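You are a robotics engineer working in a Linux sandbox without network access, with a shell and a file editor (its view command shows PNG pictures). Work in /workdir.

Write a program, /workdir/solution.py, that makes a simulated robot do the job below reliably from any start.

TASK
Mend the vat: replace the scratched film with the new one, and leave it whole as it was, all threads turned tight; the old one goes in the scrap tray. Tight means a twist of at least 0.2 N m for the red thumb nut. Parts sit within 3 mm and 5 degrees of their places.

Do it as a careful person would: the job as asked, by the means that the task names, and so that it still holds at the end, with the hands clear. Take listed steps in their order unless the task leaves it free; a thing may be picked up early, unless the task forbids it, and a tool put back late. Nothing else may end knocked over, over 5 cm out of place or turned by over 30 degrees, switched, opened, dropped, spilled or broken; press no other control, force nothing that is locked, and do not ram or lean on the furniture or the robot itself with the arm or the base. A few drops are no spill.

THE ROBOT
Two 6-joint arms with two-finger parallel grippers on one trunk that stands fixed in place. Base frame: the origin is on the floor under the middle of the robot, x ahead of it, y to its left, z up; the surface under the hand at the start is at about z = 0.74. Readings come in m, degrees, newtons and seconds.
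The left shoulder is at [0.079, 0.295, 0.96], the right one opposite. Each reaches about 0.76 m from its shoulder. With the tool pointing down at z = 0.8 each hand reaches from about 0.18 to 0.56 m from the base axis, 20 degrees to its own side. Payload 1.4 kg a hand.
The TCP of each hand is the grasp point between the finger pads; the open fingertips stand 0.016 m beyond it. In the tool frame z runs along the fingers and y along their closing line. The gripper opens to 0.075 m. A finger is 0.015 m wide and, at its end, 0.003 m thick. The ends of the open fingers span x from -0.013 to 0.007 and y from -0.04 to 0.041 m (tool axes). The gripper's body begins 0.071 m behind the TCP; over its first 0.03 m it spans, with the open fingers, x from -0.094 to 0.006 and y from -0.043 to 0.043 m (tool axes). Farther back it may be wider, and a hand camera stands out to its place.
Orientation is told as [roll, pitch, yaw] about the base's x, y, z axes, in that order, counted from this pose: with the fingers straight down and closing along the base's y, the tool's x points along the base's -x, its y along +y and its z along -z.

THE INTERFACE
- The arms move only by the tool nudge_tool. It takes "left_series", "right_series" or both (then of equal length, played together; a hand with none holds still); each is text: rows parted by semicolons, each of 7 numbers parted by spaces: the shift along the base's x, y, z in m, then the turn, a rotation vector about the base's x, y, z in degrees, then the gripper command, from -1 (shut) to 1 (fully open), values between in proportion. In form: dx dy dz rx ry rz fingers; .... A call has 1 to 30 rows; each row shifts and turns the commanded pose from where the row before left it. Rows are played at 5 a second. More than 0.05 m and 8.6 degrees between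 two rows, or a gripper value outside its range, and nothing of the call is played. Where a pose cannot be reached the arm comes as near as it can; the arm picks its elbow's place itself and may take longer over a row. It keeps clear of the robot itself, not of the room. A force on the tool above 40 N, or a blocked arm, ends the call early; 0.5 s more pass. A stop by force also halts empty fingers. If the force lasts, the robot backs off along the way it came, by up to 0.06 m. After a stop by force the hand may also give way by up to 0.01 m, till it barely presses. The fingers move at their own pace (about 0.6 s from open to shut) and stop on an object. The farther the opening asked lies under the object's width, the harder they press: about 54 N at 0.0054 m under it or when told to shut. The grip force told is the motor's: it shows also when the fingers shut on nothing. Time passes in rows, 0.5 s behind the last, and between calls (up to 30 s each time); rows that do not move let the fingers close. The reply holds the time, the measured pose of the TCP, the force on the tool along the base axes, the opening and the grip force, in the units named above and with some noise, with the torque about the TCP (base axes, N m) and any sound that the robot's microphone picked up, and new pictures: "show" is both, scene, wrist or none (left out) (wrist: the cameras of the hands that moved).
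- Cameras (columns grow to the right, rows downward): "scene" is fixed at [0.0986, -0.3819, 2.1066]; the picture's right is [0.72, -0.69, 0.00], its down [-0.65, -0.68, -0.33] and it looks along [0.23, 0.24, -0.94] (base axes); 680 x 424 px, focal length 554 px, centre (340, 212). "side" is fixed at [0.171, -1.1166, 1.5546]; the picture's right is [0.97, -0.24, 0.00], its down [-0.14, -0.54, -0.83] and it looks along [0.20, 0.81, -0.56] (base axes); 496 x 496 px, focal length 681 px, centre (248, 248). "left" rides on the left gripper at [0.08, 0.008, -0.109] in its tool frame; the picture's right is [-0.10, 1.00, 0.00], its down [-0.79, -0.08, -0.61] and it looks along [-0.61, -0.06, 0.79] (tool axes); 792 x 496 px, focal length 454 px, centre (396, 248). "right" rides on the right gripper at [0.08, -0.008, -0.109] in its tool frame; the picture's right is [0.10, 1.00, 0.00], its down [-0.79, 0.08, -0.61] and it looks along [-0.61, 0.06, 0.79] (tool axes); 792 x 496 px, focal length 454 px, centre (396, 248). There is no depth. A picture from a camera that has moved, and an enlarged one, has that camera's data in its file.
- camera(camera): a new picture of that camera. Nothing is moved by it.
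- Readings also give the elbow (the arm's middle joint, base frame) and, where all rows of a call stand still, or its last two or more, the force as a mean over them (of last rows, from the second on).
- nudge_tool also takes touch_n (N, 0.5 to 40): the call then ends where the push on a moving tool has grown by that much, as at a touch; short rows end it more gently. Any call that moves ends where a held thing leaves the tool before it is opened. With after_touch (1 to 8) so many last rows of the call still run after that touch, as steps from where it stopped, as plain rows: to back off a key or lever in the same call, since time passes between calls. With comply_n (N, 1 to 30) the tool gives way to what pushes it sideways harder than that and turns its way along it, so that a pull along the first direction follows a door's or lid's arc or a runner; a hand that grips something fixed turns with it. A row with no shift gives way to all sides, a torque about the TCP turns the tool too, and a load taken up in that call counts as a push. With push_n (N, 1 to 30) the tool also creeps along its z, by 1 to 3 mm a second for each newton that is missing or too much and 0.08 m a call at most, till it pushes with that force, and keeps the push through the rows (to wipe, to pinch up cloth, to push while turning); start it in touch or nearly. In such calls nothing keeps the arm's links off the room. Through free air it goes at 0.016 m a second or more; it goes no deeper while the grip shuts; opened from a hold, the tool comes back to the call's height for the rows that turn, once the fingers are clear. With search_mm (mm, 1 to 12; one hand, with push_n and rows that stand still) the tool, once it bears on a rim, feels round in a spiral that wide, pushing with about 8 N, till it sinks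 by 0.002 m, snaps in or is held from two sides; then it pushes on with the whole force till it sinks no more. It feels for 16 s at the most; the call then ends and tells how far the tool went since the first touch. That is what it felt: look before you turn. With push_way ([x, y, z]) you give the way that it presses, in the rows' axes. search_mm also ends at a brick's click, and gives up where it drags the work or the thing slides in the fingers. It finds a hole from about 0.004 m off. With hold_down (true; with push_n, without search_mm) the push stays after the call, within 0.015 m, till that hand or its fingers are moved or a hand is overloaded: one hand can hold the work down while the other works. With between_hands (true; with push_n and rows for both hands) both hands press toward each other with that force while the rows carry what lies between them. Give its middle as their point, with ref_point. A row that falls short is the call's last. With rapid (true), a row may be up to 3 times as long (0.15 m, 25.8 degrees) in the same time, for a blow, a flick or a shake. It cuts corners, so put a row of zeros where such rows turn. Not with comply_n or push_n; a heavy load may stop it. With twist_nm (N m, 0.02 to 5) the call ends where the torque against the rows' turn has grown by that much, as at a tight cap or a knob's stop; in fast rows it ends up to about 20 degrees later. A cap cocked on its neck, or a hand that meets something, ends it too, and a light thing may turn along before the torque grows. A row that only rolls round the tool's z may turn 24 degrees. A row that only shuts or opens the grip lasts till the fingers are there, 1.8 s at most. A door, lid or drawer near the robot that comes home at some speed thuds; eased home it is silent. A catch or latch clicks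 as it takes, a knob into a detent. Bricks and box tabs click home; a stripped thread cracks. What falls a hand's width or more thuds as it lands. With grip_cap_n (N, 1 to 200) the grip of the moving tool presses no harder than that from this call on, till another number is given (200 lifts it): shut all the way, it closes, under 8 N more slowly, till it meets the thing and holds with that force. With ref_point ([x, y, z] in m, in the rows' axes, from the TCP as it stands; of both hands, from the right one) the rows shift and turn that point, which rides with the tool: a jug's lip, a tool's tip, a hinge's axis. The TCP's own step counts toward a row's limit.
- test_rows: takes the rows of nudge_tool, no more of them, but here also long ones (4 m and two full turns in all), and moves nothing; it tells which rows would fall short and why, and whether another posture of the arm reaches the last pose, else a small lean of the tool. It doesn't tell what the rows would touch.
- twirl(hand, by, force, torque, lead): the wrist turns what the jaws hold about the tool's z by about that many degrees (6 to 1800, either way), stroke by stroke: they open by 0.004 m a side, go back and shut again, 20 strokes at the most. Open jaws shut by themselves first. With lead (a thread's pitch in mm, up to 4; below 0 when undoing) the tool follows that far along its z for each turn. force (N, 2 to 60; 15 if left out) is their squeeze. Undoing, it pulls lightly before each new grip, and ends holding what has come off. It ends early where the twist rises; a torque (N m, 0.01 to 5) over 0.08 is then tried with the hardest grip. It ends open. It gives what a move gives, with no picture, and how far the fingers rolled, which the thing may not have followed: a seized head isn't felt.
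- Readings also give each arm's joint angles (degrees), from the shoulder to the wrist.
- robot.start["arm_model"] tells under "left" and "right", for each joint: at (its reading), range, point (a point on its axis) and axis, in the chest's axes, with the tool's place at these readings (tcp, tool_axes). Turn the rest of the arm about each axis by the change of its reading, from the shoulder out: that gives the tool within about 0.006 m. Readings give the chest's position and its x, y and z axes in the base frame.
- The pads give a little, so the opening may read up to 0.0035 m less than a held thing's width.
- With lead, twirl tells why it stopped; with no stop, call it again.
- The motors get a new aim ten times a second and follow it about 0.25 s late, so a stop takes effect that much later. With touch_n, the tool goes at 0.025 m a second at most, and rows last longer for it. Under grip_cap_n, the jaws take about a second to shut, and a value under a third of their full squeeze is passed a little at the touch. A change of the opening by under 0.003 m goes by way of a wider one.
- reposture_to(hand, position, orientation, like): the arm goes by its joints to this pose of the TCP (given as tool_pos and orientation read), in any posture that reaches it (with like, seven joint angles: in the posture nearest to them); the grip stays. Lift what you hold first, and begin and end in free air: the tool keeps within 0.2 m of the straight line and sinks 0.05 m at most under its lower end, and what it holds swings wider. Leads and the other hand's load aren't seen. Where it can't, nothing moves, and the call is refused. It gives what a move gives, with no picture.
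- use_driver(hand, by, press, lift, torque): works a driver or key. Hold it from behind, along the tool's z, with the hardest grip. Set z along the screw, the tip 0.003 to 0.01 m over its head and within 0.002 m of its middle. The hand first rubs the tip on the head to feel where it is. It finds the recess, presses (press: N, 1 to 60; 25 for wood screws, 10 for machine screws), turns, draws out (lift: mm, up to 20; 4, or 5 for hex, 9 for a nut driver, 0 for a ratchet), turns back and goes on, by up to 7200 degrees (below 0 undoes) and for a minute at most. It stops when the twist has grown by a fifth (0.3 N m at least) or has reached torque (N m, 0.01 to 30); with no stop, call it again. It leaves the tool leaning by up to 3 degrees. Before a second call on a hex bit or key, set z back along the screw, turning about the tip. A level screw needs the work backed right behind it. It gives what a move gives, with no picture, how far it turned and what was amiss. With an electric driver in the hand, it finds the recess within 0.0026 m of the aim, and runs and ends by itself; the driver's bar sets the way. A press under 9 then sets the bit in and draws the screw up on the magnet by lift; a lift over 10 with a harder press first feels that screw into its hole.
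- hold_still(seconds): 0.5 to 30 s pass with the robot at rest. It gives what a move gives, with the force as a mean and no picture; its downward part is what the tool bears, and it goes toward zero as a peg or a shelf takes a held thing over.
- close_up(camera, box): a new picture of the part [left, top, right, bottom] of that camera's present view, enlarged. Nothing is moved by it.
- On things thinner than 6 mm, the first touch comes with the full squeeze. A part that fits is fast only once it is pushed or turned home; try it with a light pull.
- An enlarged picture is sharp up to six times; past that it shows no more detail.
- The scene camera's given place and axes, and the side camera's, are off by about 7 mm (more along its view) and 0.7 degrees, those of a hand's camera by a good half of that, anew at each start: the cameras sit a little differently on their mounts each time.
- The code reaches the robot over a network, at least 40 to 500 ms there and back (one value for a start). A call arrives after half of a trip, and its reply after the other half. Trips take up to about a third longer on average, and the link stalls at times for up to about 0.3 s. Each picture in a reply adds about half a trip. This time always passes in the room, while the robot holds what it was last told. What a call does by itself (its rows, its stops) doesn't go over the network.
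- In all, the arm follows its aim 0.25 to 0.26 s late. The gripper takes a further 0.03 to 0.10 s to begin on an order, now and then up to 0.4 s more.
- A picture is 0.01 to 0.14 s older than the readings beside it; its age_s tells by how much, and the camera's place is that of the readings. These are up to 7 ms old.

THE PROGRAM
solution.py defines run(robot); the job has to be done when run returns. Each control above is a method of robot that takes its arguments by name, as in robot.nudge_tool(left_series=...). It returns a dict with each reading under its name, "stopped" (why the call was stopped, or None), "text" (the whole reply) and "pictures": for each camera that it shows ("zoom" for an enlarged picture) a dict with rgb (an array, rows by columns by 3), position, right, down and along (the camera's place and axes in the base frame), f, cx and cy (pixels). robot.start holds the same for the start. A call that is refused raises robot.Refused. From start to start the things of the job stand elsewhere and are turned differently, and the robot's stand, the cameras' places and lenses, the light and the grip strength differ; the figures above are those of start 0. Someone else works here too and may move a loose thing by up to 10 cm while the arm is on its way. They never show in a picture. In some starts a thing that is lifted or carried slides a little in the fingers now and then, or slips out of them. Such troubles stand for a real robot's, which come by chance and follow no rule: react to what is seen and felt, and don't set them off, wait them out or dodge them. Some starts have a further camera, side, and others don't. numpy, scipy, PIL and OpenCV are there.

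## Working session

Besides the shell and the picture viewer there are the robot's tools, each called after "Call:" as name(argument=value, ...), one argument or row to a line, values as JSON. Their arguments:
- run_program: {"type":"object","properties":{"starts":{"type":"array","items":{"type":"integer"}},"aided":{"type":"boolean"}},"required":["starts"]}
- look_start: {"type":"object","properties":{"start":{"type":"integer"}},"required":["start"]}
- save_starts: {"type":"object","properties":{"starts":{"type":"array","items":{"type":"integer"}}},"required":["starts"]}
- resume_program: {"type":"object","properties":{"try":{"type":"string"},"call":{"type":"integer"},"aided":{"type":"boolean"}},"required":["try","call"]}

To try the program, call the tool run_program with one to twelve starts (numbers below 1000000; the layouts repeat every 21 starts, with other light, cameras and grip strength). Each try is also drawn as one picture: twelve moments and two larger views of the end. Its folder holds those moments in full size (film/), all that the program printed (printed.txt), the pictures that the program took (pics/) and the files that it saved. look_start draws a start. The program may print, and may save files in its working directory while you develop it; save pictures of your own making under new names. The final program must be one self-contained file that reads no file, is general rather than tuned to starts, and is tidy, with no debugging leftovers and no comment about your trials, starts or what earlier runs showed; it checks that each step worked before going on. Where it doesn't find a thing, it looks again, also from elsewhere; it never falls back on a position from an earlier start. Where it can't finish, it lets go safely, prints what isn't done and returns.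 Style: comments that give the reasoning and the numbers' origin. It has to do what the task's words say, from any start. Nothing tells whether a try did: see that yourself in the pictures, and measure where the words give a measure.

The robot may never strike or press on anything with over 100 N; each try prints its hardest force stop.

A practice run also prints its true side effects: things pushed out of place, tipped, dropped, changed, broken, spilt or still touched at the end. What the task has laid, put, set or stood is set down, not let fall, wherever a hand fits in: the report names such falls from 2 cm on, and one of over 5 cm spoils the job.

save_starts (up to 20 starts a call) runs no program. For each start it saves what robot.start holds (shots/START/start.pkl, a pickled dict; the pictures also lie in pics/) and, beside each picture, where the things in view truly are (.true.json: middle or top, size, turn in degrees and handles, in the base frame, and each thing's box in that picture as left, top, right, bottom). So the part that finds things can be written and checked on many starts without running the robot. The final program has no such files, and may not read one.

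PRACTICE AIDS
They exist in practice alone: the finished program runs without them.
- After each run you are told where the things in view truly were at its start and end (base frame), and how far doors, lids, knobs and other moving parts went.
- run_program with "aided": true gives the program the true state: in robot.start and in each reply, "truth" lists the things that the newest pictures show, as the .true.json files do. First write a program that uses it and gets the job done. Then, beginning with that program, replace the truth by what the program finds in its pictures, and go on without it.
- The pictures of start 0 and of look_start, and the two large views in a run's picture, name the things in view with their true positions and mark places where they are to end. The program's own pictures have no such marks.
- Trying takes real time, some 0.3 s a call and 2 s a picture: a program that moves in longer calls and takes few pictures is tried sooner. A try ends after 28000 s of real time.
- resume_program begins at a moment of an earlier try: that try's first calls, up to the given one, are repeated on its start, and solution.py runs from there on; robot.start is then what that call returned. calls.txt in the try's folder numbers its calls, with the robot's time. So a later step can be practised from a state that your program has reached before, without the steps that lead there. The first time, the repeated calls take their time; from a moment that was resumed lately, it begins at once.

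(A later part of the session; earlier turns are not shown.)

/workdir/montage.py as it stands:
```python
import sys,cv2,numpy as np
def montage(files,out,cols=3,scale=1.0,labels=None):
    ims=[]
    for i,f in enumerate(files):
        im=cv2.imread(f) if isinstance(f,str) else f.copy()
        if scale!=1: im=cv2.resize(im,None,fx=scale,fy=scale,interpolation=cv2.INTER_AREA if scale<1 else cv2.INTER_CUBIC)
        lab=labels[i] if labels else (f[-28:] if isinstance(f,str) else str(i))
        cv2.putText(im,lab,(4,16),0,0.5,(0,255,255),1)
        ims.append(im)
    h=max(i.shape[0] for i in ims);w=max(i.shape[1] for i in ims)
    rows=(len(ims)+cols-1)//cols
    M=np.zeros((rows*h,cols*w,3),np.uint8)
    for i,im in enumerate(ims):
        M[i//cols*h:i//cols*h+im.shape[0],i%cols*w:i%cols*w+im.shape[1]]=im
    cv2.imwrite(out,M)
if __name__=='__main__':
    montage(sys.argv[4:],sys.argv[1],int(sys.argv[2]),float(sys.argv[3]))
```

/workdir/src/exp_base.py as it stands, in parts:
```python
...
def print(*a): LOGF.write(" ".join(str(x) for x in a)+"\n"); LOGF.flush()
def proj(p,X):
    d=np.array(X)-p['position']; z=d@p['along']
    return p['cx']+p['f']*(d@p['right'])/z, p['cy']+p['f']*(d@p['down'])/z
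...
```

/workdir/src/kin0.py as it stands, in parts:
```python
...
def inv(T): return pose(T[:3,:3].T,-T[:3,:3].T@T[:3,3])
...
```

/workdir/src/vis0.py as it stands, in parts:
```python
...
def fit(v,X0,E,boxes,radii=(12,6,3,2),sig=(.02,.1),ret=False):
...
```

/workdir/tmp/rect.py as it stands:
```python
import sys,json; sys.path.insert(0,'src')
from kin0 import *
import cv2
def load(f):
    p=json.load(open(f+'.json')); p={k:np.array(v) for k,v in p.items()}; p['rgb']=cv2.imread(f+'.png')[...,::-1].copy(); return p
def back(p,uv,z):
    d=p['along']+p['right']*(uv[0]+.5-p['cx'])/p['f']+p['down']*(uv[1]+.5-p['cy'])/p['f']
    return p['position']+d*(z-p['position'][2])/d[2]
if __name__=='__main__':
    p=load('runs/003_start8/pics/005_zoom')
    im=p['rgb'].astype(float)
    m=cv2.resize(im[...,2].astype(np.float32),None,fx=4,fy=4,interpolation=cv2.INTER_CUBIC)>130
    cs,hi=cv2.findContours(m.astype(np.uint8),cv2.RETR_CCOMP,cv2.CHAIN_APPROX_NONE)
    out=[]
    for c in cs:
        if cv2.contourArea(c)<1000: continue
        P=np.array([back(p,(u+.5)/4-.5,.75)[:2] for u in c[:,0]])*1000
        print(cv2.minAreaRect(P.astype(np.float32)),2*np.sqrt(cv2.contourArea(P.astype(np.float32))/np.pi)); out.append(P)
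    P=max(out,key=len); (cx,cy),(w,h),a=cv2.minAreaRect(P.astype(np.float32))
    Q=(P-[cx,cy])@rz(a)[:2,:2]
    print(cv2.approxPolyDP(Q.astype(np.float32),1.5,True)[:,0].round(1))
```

View /workdir/tmp/m1.jpg

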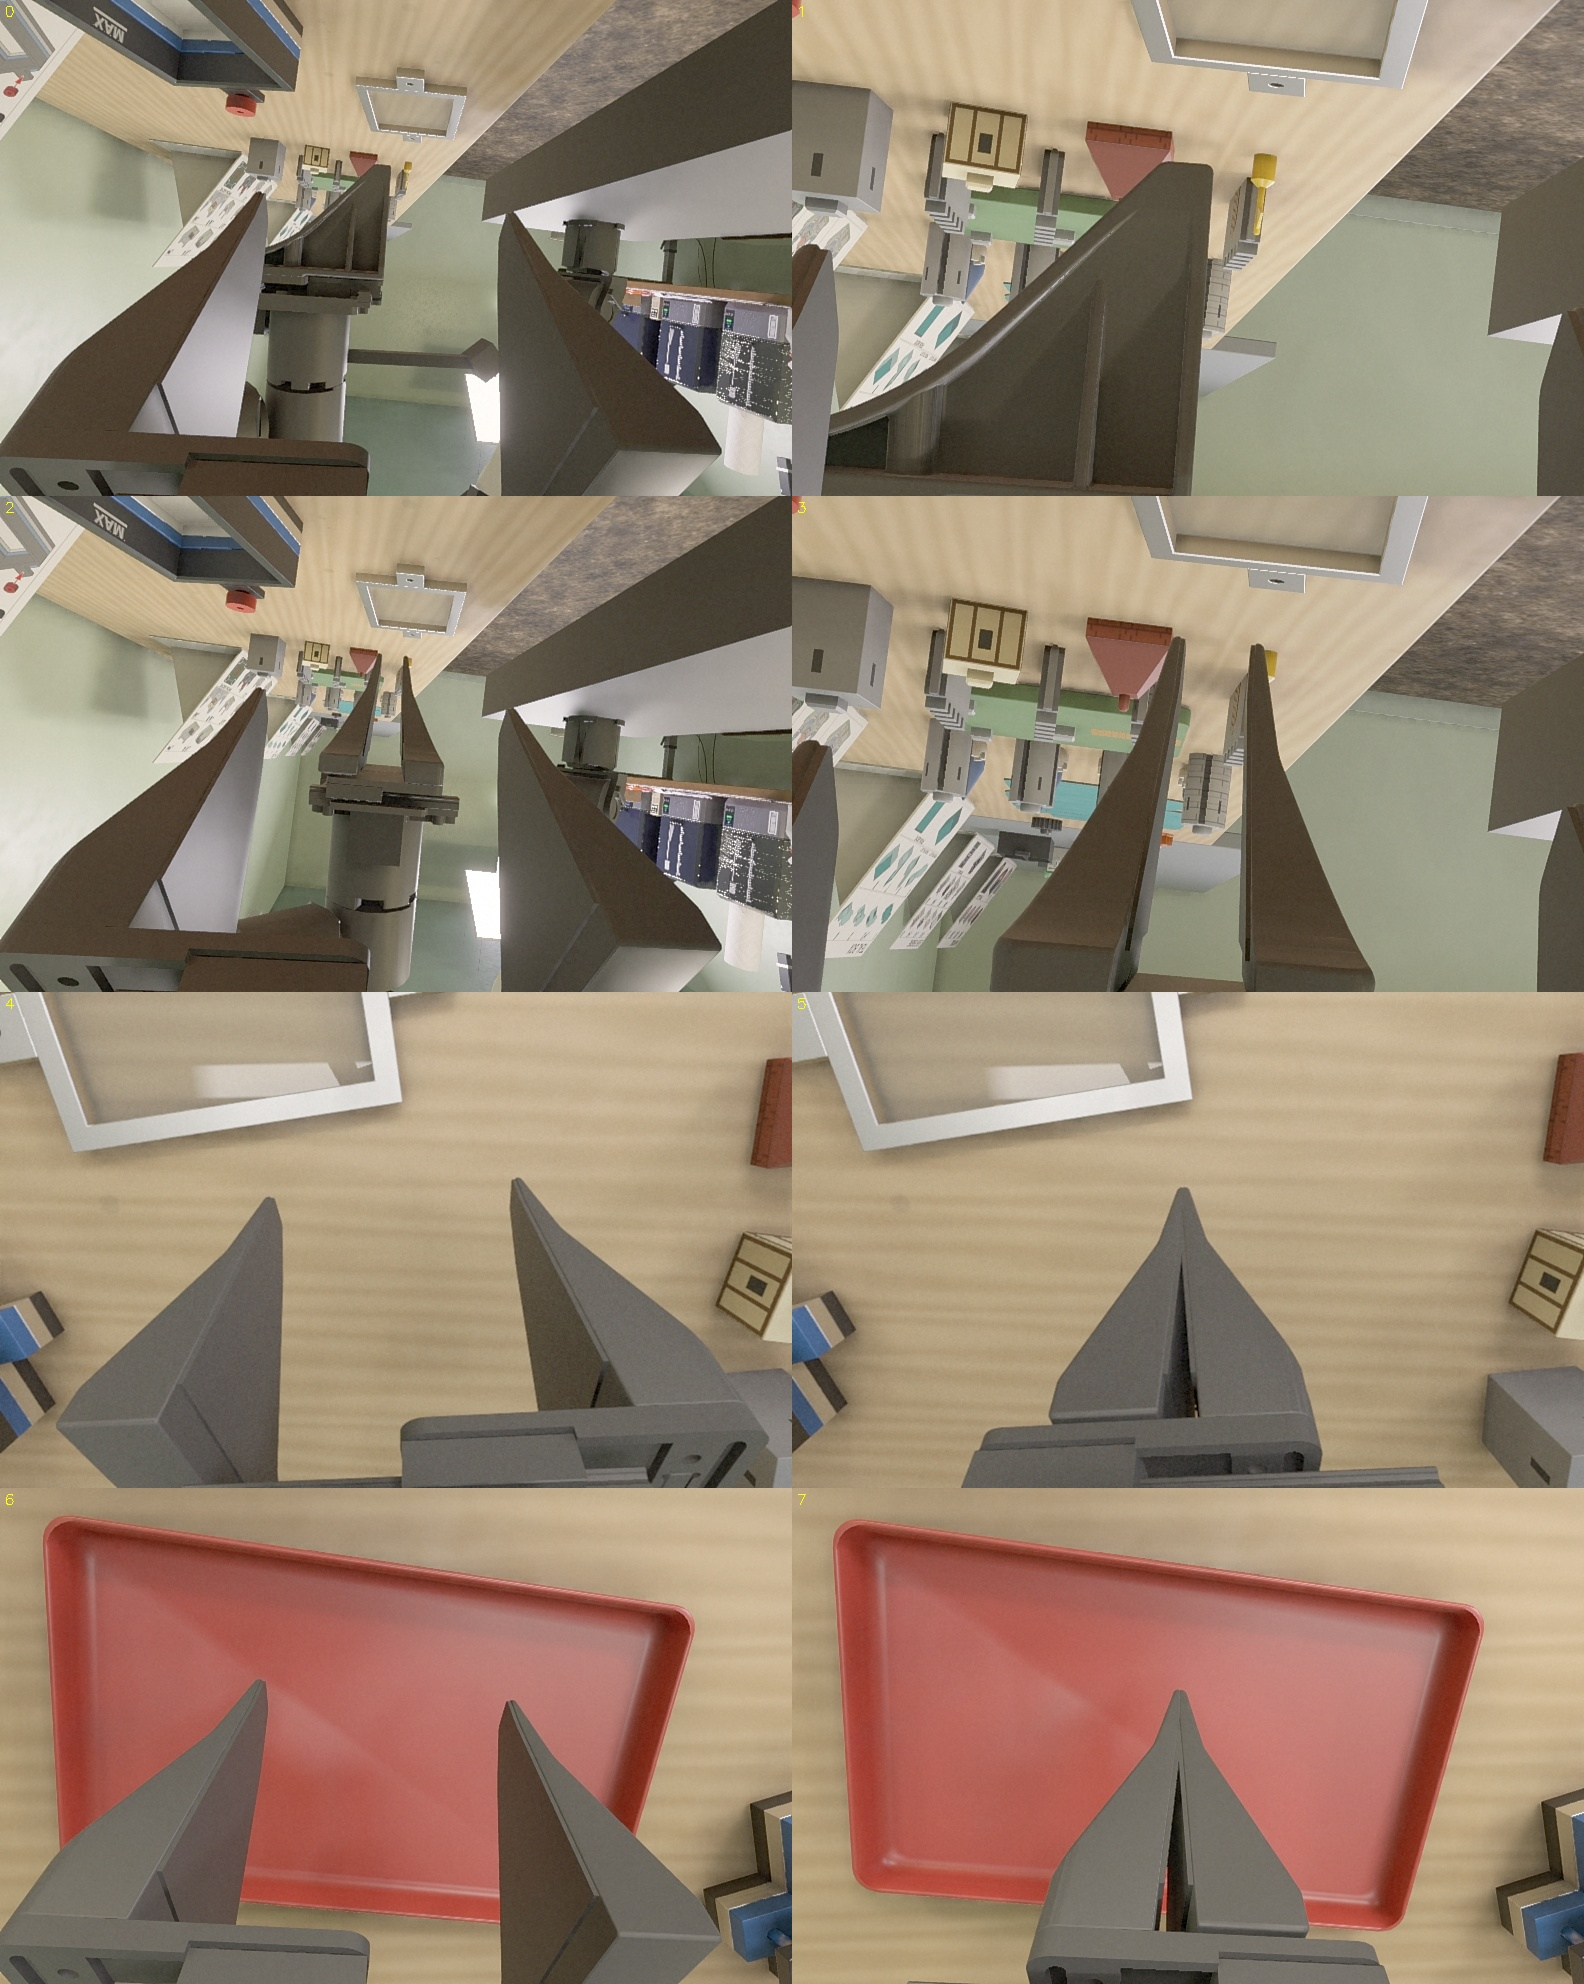

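```bash
cd /workdir; cat > src/a_geom.py <<'E'
import itertools

import cv2
import numpy as np
from scipy.spatial.transform import Rotation

# ----------------------------------------------------------------------------
# Poses are 4 x 4 matrices; lengths are metres, named angles degrees.
# ----------------------------------------------------------------------------

MM = 0.001
DEG = np.pi / 180
norm = np.linalg.norm


def pose(axes=None, at=(0, 0, 0)):
    matrix = np.eye(4)
    if axes is not None:
        matrix[:3, :3] = axes
    matrix[:3, 3] = at
    return matrix


def shift(x=0.0, y=0.0, z=0.0):
    return pose(at=(x, y, z))


def turn(x=0.0, y=0.0, z=0.0):
    return stepped(np.array([0, 0, 0, x, y, z]) * DEG)


def stepped(step):
    """The pose made by a shift and a rotation vector (six numbers)."""
    return pose(cv2.Rodrigues(np.asarray(step[3:], float))[0], step[:3])


def rotation_vector(axes):
    return Rotation.from_matrix(axes[:3, :3]).as_rotvec()


def as_step(matrix):
    return np.r_[matrix[:3, 3], rotation_vector(matrix)]


def inverse(matrix):
    return pose(matrix[:3, :3].T, -matrix[:3, :3].T @ matrix[:3, 3])


def difference(goal, start):
    """Shift and rotation vector from one pose to another, in base axes."""
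    return np.r_[goal[:3, 3] - start[:3, 3], rotation_vector(goal[:3, :3] @ start[:3, :3].T)]


def advanced(start, step):
    """The counterpart of difference()."""
    return pose(stepped(step)[:3, :3] @ start[:3, :3], start[:3, 3] + step[:3])


def apply(matrix, points):
    return np.asarray(points, float) @ matrix[:3, :3].T + matrix[:3, 3]


def from_axes(x_axis, y_axis, z_axis, at):
    return pose(Rotation.from_matrix(np.c_[x_axis, y_axis, z_axis]).as_matrix(), at)


def yaw_of(matrix):
    return np.arctan2(matrix[1, 0], matrix[0, 0]) / DEG


def tilt_of(matrix):
    return np.arccos(np.clip(matrix[2, 2], -1, 1)) / DEG


def lying(x, y, yaw=0.0, z=None):
    """A level pose, on the table unless a height is given."""
    return shift(x, y, TABLE if z is None else z) @ turn(z=yaw)


def levelled(matrix, z=None):
    return lying(matrix[0, 3], matrix[1, 3], yaw_of(matrix), z)


def wrapped(angle, period=360.0):
    return (angle + period / 2) % period - period / 2


def ramp(value, low, high):
    return np.clip((value - low) / (high - low), 0, 1)


E
cat > src/b_shapes.py <<'E'
# ----------------------------------------------------------------------------
# Shapes. Sizes are measured in enlarged pictures. A part's origin is the middle
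# of its underside, its x runs through both holes.
# ----------------------------------------------------------------------------

TABLE = 0.74
HALF_LENGTH, HALF_WIDTH, BAR = 85 * MM, 60 * MM, 12 * MM
TAB_END, TAB_HALF = 118 * MM, 14 * MM
STUD_X, STUD_RADIUS, STUD_TOP, HOLE_RADIUS = 102 * MM, 3 * MM, 67 * MM, 4 * MM
PLATE, WALL, WALL_TAB = 10 * MM, 28 * MM, 8 * MM
NUT_RADIUS, NUT_HEIGHT = 13.2 * MM, 15 * MM
TRAY_HALF, TRAY_HEIGHT, TRAY_FLOOR = (140 * MM, 85 * MM), 25 * MM, 4 * MM
TIP = 16 * MM  # the fingertips stand this far beyond the TCP

# How a surface looks. The sides of steel mirror the table, so they count as PLAIN
# like the wood; nothing is concluded from edges that border on UNSURE.
PLAIN, DARK, BLUE, RED, STEEL, UNSURE = range(6)


def rectangle(half_x, half_y):
    return np.array([(half_x, half_y), (-half_x, half_y), (-half_x, -half_y), (half_x, -half_y)])


def circle(radius, x=0.0, corners=20):
    angle = np.arange(corners) * 2 * np.pi / corners
    return np.c_[x + radius * np.cos(angle), radius * np.sin(angle)]


def at_height(outline, *heights):
    return np.vstack([np.c_[outline, np.full(len(outline), z)] for z in heights])


def box_corners(low, high):
    return np.array(list(itertools.product(*zip(low, high))))


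class Shape:
    """What is needed to draw a thing and to find its edges in a picture."""

    def __init__(self, height):
        self.height = height
        self.solids = []               # (corners of a convex piece, look), in drawing order
        self.boxes = []                # (low, high): where the thing hides its own edges
        self.rounds = []               # (x, radius, bottom, top) of upright cylinders
        self.edges = np.zeros((0, 6))  # points along the edges, with their directions

    def add_line(self, corners, closed=False, spacing=2.5 * MM):
        corners = np.asarray(corners, float)
        ends = np.roll(corners, -1, 0) if closed else corners[1:]
        for start, end in zip(corners, ends):
            self.edges = np.vstack([self.edges, edge_points(start, end, spacing)])

    def add_cylinder(self, x, radius, bottom, top, look):
        self.solids.append((at_height(circle(radius, x), bottom, top), look))
        self.rounds.append((x, radius, bottom, top))
        self.add_line(at_height(circle(radius, x), top), closed=True)

    def seen_edges(self, eye):
        """The edge points that the thing itself leaves in sight of an eye."""
        points = [self.edges]
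        for x, radius, bottom, top in self.rounds:
            bearing = np.arctan2(eye[1], eye[0] - x)
            spread = np.arccos(min(1.0, radius / np.hypot(eye[0] - x, eye[1])))
            for angle in (bearing - spread, bearing + spread):
                side = [(x + radius * np.cos(angle), radius * np.sin(angle))]
                points.append(edge_points(*at_height(side, bottom, top), 1.5 * MM))
        points = np.vstack(points)
        if not self.boxes:
            return points
        low, high = np.array(self.boxes).transpose(1, 0, 2)
        ray = (eye - points[:, :3] + 1e-9)[:, None]
        first = (low + 0.2 * MM - points[:, None, :3]) / ray
        second = (high - 0.2 * MM - points[:, None, :3]) / ray
        enters, leaves = np.minimum(first, second).max(2), np.maximum(first, second).min(2)
        return points[~(leaves > np.maximum(enters, 0)).any(1)]


def edge_points(start, end, spacing):
    length = norm(end - start)
    count = max(1, int(length / spacing))
    share = (np.arange(count)[:, None] + 0.5) / count
    return np.c_[start + share * (end - start), np.tile((end - start) / length, (count, 1))]


def frame_shape(height, tab, side, top, bevel=0.0, sheet=False):
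    """A rectangular frame with a holed tab at either end."""
    shape = Shape(height)
    a, b = HALF_LENGTH, HALF_WIDTH
    quarter = np.array([(TAB_END, TAB_HALF), (a, TAB_HALF), (a, b)])
    half = np.vstack([quarter, quarter[::-1] * (-1, 1)])
    shape.add_line(at_height(np.vstack([half, -half]), height), closed=True)
    shape.add_line(at_height(rectangle(a, b), 0), closed=True)
    for widened, z in {(0.0, 0.0), (0.0, height - bevel), (bevel, height)}:
        shape.add_line(at_height(rectangle(a - BAR + widened, b - BAR + widened), z), closed=True)
    if sheet:
        shape.solids.append((at_height(rectangle(a, b), 0), PLAIN))
    tops = []
    for sign in (1, -1):
        mirror = np.array([sign, sign, 1])
        ear = np.array([(a, TAB_HALF), (TAB_END, TAB_HALF), (TAB_END, -TAB_HALF), (a, -TAB_HALF)])
        shape.add_line(at_height(ear * sign, height - tab))
        for corner, bottom in (((a, b), 0), ((a, -b), 0), (ear[1], height - tab), (ear[2], height - tab)):
            shape.add_line(at_height([corner], bottom, height) * mirror)
        for low, high, inset in (((-a, b - BAR, 0), (a, b, height), (0, bevel, 0)),
                                 ((a - BAR, -b, 0), (a, b, height), (bevel, 0, 0)),
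                                 ((a - MM, -TAB_HALF, height - tab), (TAB_END, TAB_HALF, height), (0, 0, 0))):
            narrow = box_corners(np.add(low, inset), high) * mirror
            wide = box_corners(low, np.subtract(high, (0, 0, sum(inset)))) * mirror
            shape.solids.append((np.vstack([narrow, wide]), side))
            shape.boxes += [(corners.min(0), corners.max(0)) for corners in (narrow, wide)]
            tops.append((narrow[1::2], top))
        hole = at_height(circle(HOLE_RADIUS, sign * STUD_X), height)
        tops.append((hole, side))
        shape.add_line(hole, closed=True)
    shape.solids += tops
    return shape


def nut_shape():
    shape = Shape(NUT_HEIGHT)
    shape.add_cylinder(0, NUT_RADIUS, 0, NUT_HEIGHT, RED)
    shape.add_line(at_height(circle(NUT_RADIUS), 0), closed=True)
    bore = at_height(circle(STUD_RADIUS), NUT_HEIGHT)
    shape.add_line(bore, closed=True)
    core = 0.7 * NUT_RADIUS
    shape.boxes.append(((-core, -core, 0), (core, core, NUT_HEIGHT)))
    return shape


def studs_shape(covered):
    """What stands out of the two studs above a stack of this height."""
    shape = Shape(STUD_TOP)
    for sign in (1, -1):
        shape.add_cylinder(sign * STUD_X, STUD_RADIUS, covered, STUD_TOP, UNSURE)
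    return shape


def tray_shape():
    shape = Shape(TRAY_HEIGHT)
    rim = at_height(rectangle(*TRAY_HALF), TRAY_HEIGHT)
    foot = at_height(rectangle(*np.subtract(TRAY_HALF, 3 * MM)), 2 * MM)
    shape.solids.append((np.vstack([rim, foot]), RED))
    shape.add_line(rim, closed=True)
    return shape


# A finger's cross sections in the tool frame, from the tip back, in mm:
# z, x of the edge that faces the camera, x of the sloping edge, inner face, outer face.
FINGER = np.array([(16, 6.5, -3, 0, 2), (-8, 6.5, -19, 0, 5.5), (-50, 6.5, -50, 0, 18), (-66, 6.5, -66, 0, 20)]) * MM


def hand_shape(opening):
    """The fingers and the gripper's body, in the tool frame."""
    shape = Shape(0)
    for sign in (1, -1):
        cuts = [np.array([(x, sign * (opening / 2 + y), z) for x in (front, back) for y in (inner, outer)])
                for z, front, back, inner, outer in FINGER]
        for index, look in enumerate((DARK, DARK, UNSURE)):
            shape.solids.append((np.vstack(cuts[index:index + 2]), look))
        shape.add_line([cuts[2][1], cuts[1][1], cuts[0][1]], spacing=MM)
        shape.add_line([cuts[0][1], cuts[0][0]], spacing=0.3 * MM)
        shape.add_line([cuts[0][0], cuts[0][2], cuts[1][2], cuts[2][2]], spacing=MM)
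    shape.solids.append((box_corners((-0.094, -0.06, -0.1), (0.008, 0.06, -0.054)), UNSURE))
    return shape


FILM = frame_shape(PLATE, PLATE, PLAIN, STEEL, sheet=True)
NUT = nut_shape()
SHAPES = {"base": frame_shape(PLATE, PLATE, DARK, DARK), "old film": FILM, "new film": FILM,
          "ring": frame_shape(PLATE, PLATE, BLUE, BLUE), "wall": frame_shape(WALL, WALL_TAB, DARK, DARK, 3 * MM),
          "left nut": NUT, "right nut": NUT, "tray": tray_shape()}


E
cat > src/c_vision.py <<'E'
# ----------------------------------------------------------------------------
# Vision. A scene is a list of (shape, pose) from the bottom up, which is the order
# in which things cover each other for a camera above them.
# ----------------------------------------------------------------------------

class Camera:
    """A pinhole camera whose pose has the picture's right, down and view as its axes."""

    def __init__(self, place, focal, centre, size):
        self.place, self.focal, self.centre, self.size = place, focal, np.asarray(centre, float), size

    def pixels(self, points):
        local = apply(inverse(self.place), points)
        return local[..., :2] / np.maximum(local[..., 2:], MM) * self.focal + self.centre

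    def on_level(self, pixels, z):
        """Where the rays through these pixels meet the level z."""
        flat = (np.asarray(pixels, float) - self.centre) / self.focal
        rays = np.concatenate([flat, np.ones_like(flat[..., :1])], -1) @ self.place[:3, :3].T
        return self.place[:3, 3] + rays * (z - self.place[2, 3]) / rays[..., 2:]

    def draw(self, scene, scale=1):
        """A picture of the scene in which a pixel holds 8 * (number in the scene) + look."""
        canvas = np.zeros((self.size[1] * scale, self.size[0] * scale), np.uint8)
        to_camera, near = inverse(self.place), 10 * MM
        for number, (shape, place) in enumerate(scene, 1):
            for corners, look in shape.solids:
                local = apply(to_camera @ place, corners)
                front, behind = local[local[:, 2] > near], local[local[:, 2] <= near]
                if not len(front):
                    continue
                cuts = [a + (b - a) * (near - a[2]) / (b[2] - a[2]) for a in front for b in behind]
                local = np.vstack([front, *cuts])
                outline = (local[:, :2] / local[:, 2:] * self.focal + self.centre + 0.5) * scale - 0.5
                hull = cv2.convexHull(np.round(outline * 8).astype(np.int32))
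                cv2.fillConvexPoly(canvas, hull, 8 * number + look, shift=3)
        return canvas

    def from_above(self, middle, half, grain):
        """The camera turned to look straight down on a square round a point."""
        eye = self.place[:3, 3]
        side = int(2 * half / grain) | 1
        centre = side // 2 + np.array([eye[0] - middle[0], middle[1] - eye[1]]) / grain
        return Camera(pose(np.diag([1.0, -1.0, -1.0]), eye), (eye[2] - middle[2]) / grain, centre, (side, side))


class Picture(Camera):
    """A picture, with how much each pixel resembles each look."""

    WOOD = np.array([5.07, 4.91, 4.58], np.float32)  # log(colour + 8) of the table in neutral light

    def __init__(self, data):
        height, width = data["rgb"].shape[:2]
        place = from_axes(data["right"], data["down"], data["along"], data["position"])
        super().__init__(place, float(data["f"]), (data["cx"] - 0.5, data["cy"] - 0.5), (width, height))
        self.colour = cv2.GaussianBlur(np.asarray(data["rgb"], np.float32), (0, 0), 0.7)
        logs = np.log(self.colour + 8)
        # The table serves as a grey card against the camera's brightness and colour cast.
        sparse = logs[::4, ::4].reshape(-1, 3)
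        red, green, blue = sparse.T
        wood = (blue - red < -0.33) & (abs(red - green - 0.2) < 0.14) & (green > 4.35)
        if wood.mean() > 0.03:
            logs += self.WOOD - np.median(sparse[wood], 0)
        red, green, blue = np.moveaxis(logs, 2, 0)
        is_blue = ramp(blue - red, 0.1, 0.5)
        is_red = ramp(red - green, 0.35, 0.7)
        is_dark = ramp(self.WOOD[0] - red, 0.1, 0.9) * (1 - is_blue)
        is_steel = (ramp(blue - red, -0.42, -0.15) * ramp(blue - self.WOOD[2], -0.4, 0)
                    + ramp(blue - self.WOOD[2], -0.1, 0.7)) / 2 * (1 - is_blue)
        self.looks = np.dstack([is_dark, is_blue, is_red, is_steel])
        self.wood = ((abs(blue - red + 0.55) < 0.22) & (abs(red - green - 0.18) < 0.11)
                     & (red > self.WOOD[0] - 0.55))

    def covers(self, pixels, border=2):
        return ((pixels >= border) & (pixels <= np.subtract(self.size, 1 + border))).all(-1)


def sample(image, pixels, how=cv2.INTER_LINEAR):
    grid = pixels.astype(np.float32).reshape(len(pixels), -1, 2)
    values = cv2.remap(image, grid, None, how, borderMode=cv2.BORDER_REPLICATE)
    return values.reshape(pixels.shape[:-1] + image.shape[2:])


class Fit:
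    """A pose found in a picture. Support is the share of the expected edges that are
    there; spread is the covariance of a step in the thing's own axes."""

    def __init__(self, place, support=0.0, count=0, spread=None):
        self.place, self.support, self.count = place, support, count
        self.spread = np.eye(6) if spread is None else spread

    @property
    def merit(self):
        return self.support * self.count / (self.count + 30)


def moved(scene, group, place):
    """The scene with a group of its things moved as one, the first of them to a pose."""
    motion = place @ inverse(scene[group[0]][1])
    return [(shape, motion @ old if index in group else old) for index, (shape, old) in enumerate(scene)]


def expected_edges(picture, scene, group):
    """Edge points of the group that should show: places, pixels, normals, looks on both sides."""
    labels = picture.draw(scene, 2)
    found = []
    for index in group:
        shape, place = scene[index]
        edges = shape.seen_edges(apply(inverse(place), picture.place[:3, 3]))
        points = apply(place, edges[:, :3])
        pixels = picture.pixels(points)
        along = picture.pixels(apply(place, edges[:, :3] + 0.1 * MM * edges[:, 3:])) - pixels
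        normals = along[:, ::-1] * (-1, 1) / (norm(along, axis=1, keepdims=True) + 1e-9)
        beside = pixels[:, None] + np.array([-2.2, -1.0, 1.0, 2.2])[:, None] * normals[:, None]
        owners, looks = np.divmod(sample(labels, beside * 2 + 0.5, cv2.INTER_NEAREST), 8)
        # A border belongs to the upper of the two things that meet there.
        usable = ((owners[:, 1:3].max(1) == index + 1) & (looks != UNSURE).all(1) & picture.covers(pixels, 4)
                  & (looks[:, 0] == looks[:, 1]) & (looks[:, 2] == looks[:, 3]) & looks.any(1))
        found.append((points[usable], pixels[usable], normals[usable], looks[usable, 1:3]))
    above = labels // 8 > max(group) + 1
    return [np.concatenate(column) for column in zip(*found)] + [above.astype(np.uint8)]


def edge_candidates(picture, pixels, normals, looks, covered, reach):
    """Along each normal: the offsets of colour steps, and how well each suits the two looks."""
    offsets = np.arange(-reach - 2, reach + 2.1, 0.5)
    across = pixels[:, None] + offsets[:, None] * normals[:, None]
    band = across[:, :, None] + np.array([-1.5, 0, 1.5])[:, None] * (normals[:, ::-1] * (1, -1))[:, None, None]
    colour = sample(picture.colour, band).mean(2)
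    change = colour[:, 2:] - colour[:, :-2]
    slope = norm(change, axis=2)
    before, here, after = slope[:, 2:-4], slope[:, 3:-3], slope[:, 4:-2]
    hidden = sample(covered, across * 2 + 0.5, cv2.INTER_NEAREST) > 0
    peaks = (here > before) & (here >= after) & picture.covers(across[:, 4:-4]) & ~hidden[:, 8:] & ~hidden[:, :-8]
    exact = offsets[4:-4] + peaks * 0.25 * (before - after) / np.minimum(before - 2 * here + after, -1e-6)
    sharp = ramp(norm(change / (colour[:, 1:-1] + 25), axis=2)[:, 3:-3], 0.025, 0.11)
    wanted = np.eye(5)[looks[:, 1], 1:] - np.eye(5)[looks[:, 0], 1:]
    likeness = (sample(picture.looks, band).mean(2) * wanted[:, None]).sum(2)
    suits = ramp(likeness[:, 8:] - likeness[:, :-8], 0.05, 0.35)
    suits[looks[:, 0] == looks[:, 1]] = 0.5 if reach <= 2 else 0.0  # creases tell little: only close by
    return exact, peaks * sharp * suits


def refine(picture, scene, group, slack, reaches=(12, 7, 4, 2, 2), start=None):
    """Move a group of things till their edges lie on the picture's. Slack is how far
    (m and radians, in the first thing's axes) they may be from where the scene has them."""
    prior = scene[group[0]][1]
    place = prior if start is None else start
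    stiffness = np.diag(np.asarray(slack) ** -2.0)
    for reach in reaches:
        points, pixels, normals, looks, covered = expected_edges(picture, moved(scene, group, place), group)
        telling = looks[:, 0] != looks[:, 1]
        if telling.sum() < 8:
            return Fit(place)
        offsets, strength = edge_candidates(picture, pixels, normals, looks, covered, reach)
        own = apply(inverse(place), points)
        rows = np.arange(len(own))
        for width in np.maximum(reach * np.array([0.7, 0.6, 0.5, 0.4]), 0.8):
            in_camera = inverse(picture.place) @ place
            local = apply(in_camera, own)
            gone = ((picture.pixels(apply(place, own)) - pixels) * normals).sum(1)
            weights = strength * np.exp(-0.5 * ((offsets - gone[:, None]) / width) ** 2)
            best = weights.argmax(1)
            misses, weights = offsets[rows, best] - gone, weights[rows, best]
            pull = np.c_[normals, -(normals * local[:, :2]).sum(1) / local[:, 2]] * picture.focal / local[:, 2:]
            pull = pull @ in_camera[:3, :3]
            slopes = np.c_[pull, np.cross(own, pull)]
            weighted = slopes.T * weights / (2 * width) ** 2
            spread = np.linalg.inv(weighted @ slopes + stiffness)
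            place = place @ stepped(spread @ (weighted @ misses + stiffness @ as_step(inverse(place) @ prior)))
    return Fit(place, weights[telling].mean(), telling.sum(), spread)


def search(picture, scene, group, distance, turns, keep=3):
    """Likely poses of a group within some distance and turns of where the scene has it.
    The picture is redrawn as seen from above, where a shift on the table is a plain shift."""
    grain = 2 * MM
    place = scene[group[0]][1]
    things = [scene[index] for index in group]
    corners = np.vstack([apply(at, solid) for shape, at in things for solid, _ in shape.solids])
    middle = np.r_[place[:2, 3], corners[:, 2].mean()]
    size = norm(corners - middle, axis=1).max() + np.ptp(corners[:, 2])
    plan = picture.from_above(middle, size + distance, grain)
    grid = np.dstack(np.meshgrid(*map(np.arange, plan.size)))
    pixels = picture.pixels(plan.on_level(grid, middle[2]))
    covered = cv2.dilate(picture.draw(scene[max(group) + 1:]), np.ones((7, 7)))
    clear = (picture.covers(pixels) & (sample(covered, pixels, cv2.INTER_NEAREST) == 0)).astype(np.float32)
    looks = sample(picture.looks, pixels) * clear[..., None]
    around = cv2.GaussianBlur(looks, (0, 0), 6) / (cv2.GaussianBlur(clear, (0, 0), 6)[..., None] + 1e-3)
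    contrast = (looks - around) * clear[..., None]
    stencil = picture.from_above(middle, size, grain)
    found = []
    for angle in turns:
        turned = advanced(place, np.array([0, 0, 0, 0, 0, angle * DEG]))
        drawn = stencil.draw(moved(things, range(len(things)), turned)) % 8
        scores = cv2.matchTemplate(contrast, np.eye(8, dtype=np.float32)[drawn, 1:5], cv2.TM_CCORR)
        for _ in range(2):
            _, score, _, (column, row) = cv2.minMaxLoc(scores)
            cv2.circle(scores, (column, row), 6, float(scores.min()), -1)
            half = len(scores) // 2
            found.append((score, shift((column - half) * grain, (half - row) * grain) @ turned))
    return [candidate for _, candidate in sorted(found, key=lambda item: -item[0])[:keep]]


def slack_of(across, up, tilt, yaw):
    """Slack for refine(), from mm and degrees."""
    return np.array([across * MM, across * MM, up * MM, tilt * DEG, tilt * DEG, yaw * DEG])


def find(picture, scene, group, slack, distance, turns=(0,), keep=3):
    fits = [refine(picture, moved(scene, group, place), group, slack)
            for place in search(picture, scene, group, distance, turns, keep)]
    return max(fits, key=lambda fit: fit.merit)


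E
cat > dev.py <<'E'
import glob,json,pickle,time,sys,os
for _f in sorted(glob.glob('/workdir/src/[a-z]_*.py')): exec(compile(open(_f).read(),_f,'exec'))
from montage import montage
np.set_printoptions(precision=2,suppress=True,linewidth=170)
def load(f):
    f=f[:-4] if f.endswith('.png') else f
    p=json.load(open(f+'.json')); p['rgb']=cv2.imread(f+'.png')[...,::-1].copy(); return p
def overlay(pic,scene,group,place=None,K=2,im=None,col=(0,255,0),crop=False):
    if im is None: im=cv2.resize((255*(pic.colour[...,::-1]/255.)**.7).astype('uint8'),None,fx=K,fy=K,interpolation=cv2.INTER_CUBIC)
    if place is not None: scene=moved(scene,group,place)
    _,uv,_,lk,_=expected_edges(pic,scene,group)
    for u,l in zip(uv,lk): cv2.circle(im,tuple(np.round(((u+.5)*K-.5)*8).astype(int)),8,col if l[0]!=l[1] else (255,255,0),-1,cv2.LINE_AA,3)
    if crop and len(uv):
        a=np.maximum(uv.min(0)*K-20,0).astype(int);b=(uv.max(0)*K+20).astype(int); im=im[a[1]:b[1],a[0]:b[0]]
    return im
def vat_scene(O):
    return [(SHAPES['base'],O),(FILM,O@shift(z=.01)),(SHAPES['ring'],O@shift(z=.02)),(SHAPES['wall'],O@shift(z=.03)),(NUT,O@shift(.102,0,.058)),(NUT,O@shift(-.102,0,.058))]
def truth(st):
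    t=json.load(open(f'/workdir/shots/{st%21}/pics/000_scene.true.json'))['things']
    n=[np.array(x['centre']) for x in t if x['name']=='red thumb nut']; c=(n[0]+n[1])/2
    f=[x for x in t if x['name']=='new film'][0]; tr=[x for x in t if x['name']=='scrap tray' and 'top' in x][0]
    return {'base':lying(c[0],c[1],np.degrees(np.arctan2(*(n[1]-n[0])[1::-1]))),'new film':lying(*f['centre'][:2],f['yaw']),'tray':lying(*tr['top'][:2],tr['yaw'])}
MNT={'left':from_axes([-.0975,.99523,0],[-.7870,-.0771,-.61215],[-.6092,-.0597,.79075],[.08,.0079,-.109]),'right':from_axes([.0975,.99523,0],[-.7870,.0771,-.61215],[-.6092,.0597,.79075],[.08,-.0079,-.109])}
E
cat > tmp/a.py <<'E'
exec(open('dev.py').read())
ims=[]
for st in (9,12,14,19):
    OBS=[];O=truth(st)['base']; t0=time.time()
    for i,f in enumerate(sorted(glob.glob(f'runs/005_start{st}/pics/*left.png'))[1:]):
        k=int(f.split('/')[-1][:3]); v=Picture(load(f))
        sc=vat_scene(O)+[(hand_shape(.075),v.place@inverse(MNT['left']))]; G=list(range(6))
        r=find(v,sc,G,slack_of(20,20,6,6),.04,(-5,0,5))
        OBS.append((k,'vat',v.place,inverse(v.place)@r.place,r.spread,O,r.support))
        if (st,i) in ((14,2),(14,15),(19,21),(12,11)): ims.append(overlay(v,sc,G,r.place,crop=True))
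    print(st,np.round([o[-1] for o in OBS],2),time.time()-t0)
    pickle.dump(OBS,open(f'tmp/obs{st}.pkl','wb'))
montage(ims,'tmp/m1.jpg',2,.8)
E
python3 tmp/a.py;  python3 tmp/b.py | grep -A1 'off\|grav+obj'
```

```text
9 [0.59 0.51 0.59 0.67 0.76 0.67 0.66 0.73 0.54 0.65 0.63 0.49 0.51 0.73 0.59 0.69 0.66 0.61 0.59 0.69 0.56 0.72 0.73 0.58 0.67 0.71] 10.645189762115479
12 [0.71 0.63 0.52 0.58 0.7  0.63 0.61 0.69 0.62 0.62 0.57 0.54 0.57 0.64 0.65 0.49 0.52 0.69 0.58 0.57 0.59 0.57 0.6  0.67 0.68 0.59] 10.761289834976196
14 [0.63 0.51 0.58 0.66 0.74 0.57 0.7  0.55 0.45 0.66 0.55 0.68 0.46 0.71 0.56 0.6  0.68 0.61 0.61 0.61 0.67 0.6  0.65 0.68 0.72 0.48] 10.604512929916382
19 [0.63 0.44 0.55 0.6  0.64 0.51 0.62 0.64 0.48 0.56 0.52 0.51 0.47 0.6  0.52 0.48 0.54 0.53 0.6  0.54 0.59 0.46 0.54 0.58 0.62 0.52] 11.070459604263306
9 off 225 [0.66 0.81 1.11 0.37 0.38 0.24]
9 grav 207 [0.66 0.77 0.95 0.37 0.36 0.24]
--
9 grav+obj 176 [0.66 0.81 0.9  0.37 0.34 0.23]
   q [ 1.09 -0.46  0.65 -2.49  0.49 -2.52] cam [ -1.75   5.83 -11.16] [0.41 0.03 0.13] obj [ 7.82 -4.03 -0.37] [ 0.06 -0.35 -0.64] g [  0.    -1.13   2.94 -10.5   -7.4   -0.09] gain% [-0.  0.  0. -0. -0.  0.]
--
12 off 197 [0.77 0.81 0.66 0.3  0.4  0.2 ]
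12 grav 148 [0.73 0.74 0.47 0.29 0.29 0.2 ]
--
12 grav+obj 128 [0.69 0.62 0.48 0.28 0.3  0.17]
   q [-0.46  0.73  1.15  0.27  0.29 -0.32] cam [-1.42 -1.1  -2.3 ] [ 0.41 -0.39 -0.24] obj [-3.29  0.78 -5.03] [-0.2  -0.55  0.24] g [  0.     0.7    2.9  -13.67  -5.47   0.09] gain% [-0. -0.  0. -0. -0.  0.]
--
14 off 233 [0.64 0.87 1.04 0.46 0.45 0.27]
14 grav 209 [0.66 0.82 0.86 0.46 0.37 0.27]
--
14 grav+obj 192 [0.63 0.87 0.87 0.46 0.34 0.26]
   q [-0.38  0.04  1.33 -1.83 -1.71 -0.3 ] cam [2.15 3.21 2.03] [ 0.35 -0.   -0.05] obj [ 5.83 -4.1  -3.14] [ 0.31 -0.45 -0.17] g [  0.     0.77   2.72 -10.96  -3.78  -0.06] gain% [-0. -0. -0. -0. -0.  0.]
--
19 off 233 [0.63 0.6  0.73 0.4  0.42 0.2 ]
19 grav 215 [0.61 0.58 0.64 0.38 0.39 0.2 ]
--
19 grav+obj 158 [0.52 0.55 0.57 0.37 0.38 0.2 ]
   q [-0.72 -0.12 -0.28 -2.23 -3.06  3.16] cam [-2.9   0.67 -1.58] [ 0.27 -0.06 -0.04] obj [12.75 -6.67  1.  ] [ 0.17 -0.49 -0.08] g [ -0.     0.     1.3  -11.33  -5.27   0.05] gain% [-0. -0. -0. -0. -0.  0.]
```

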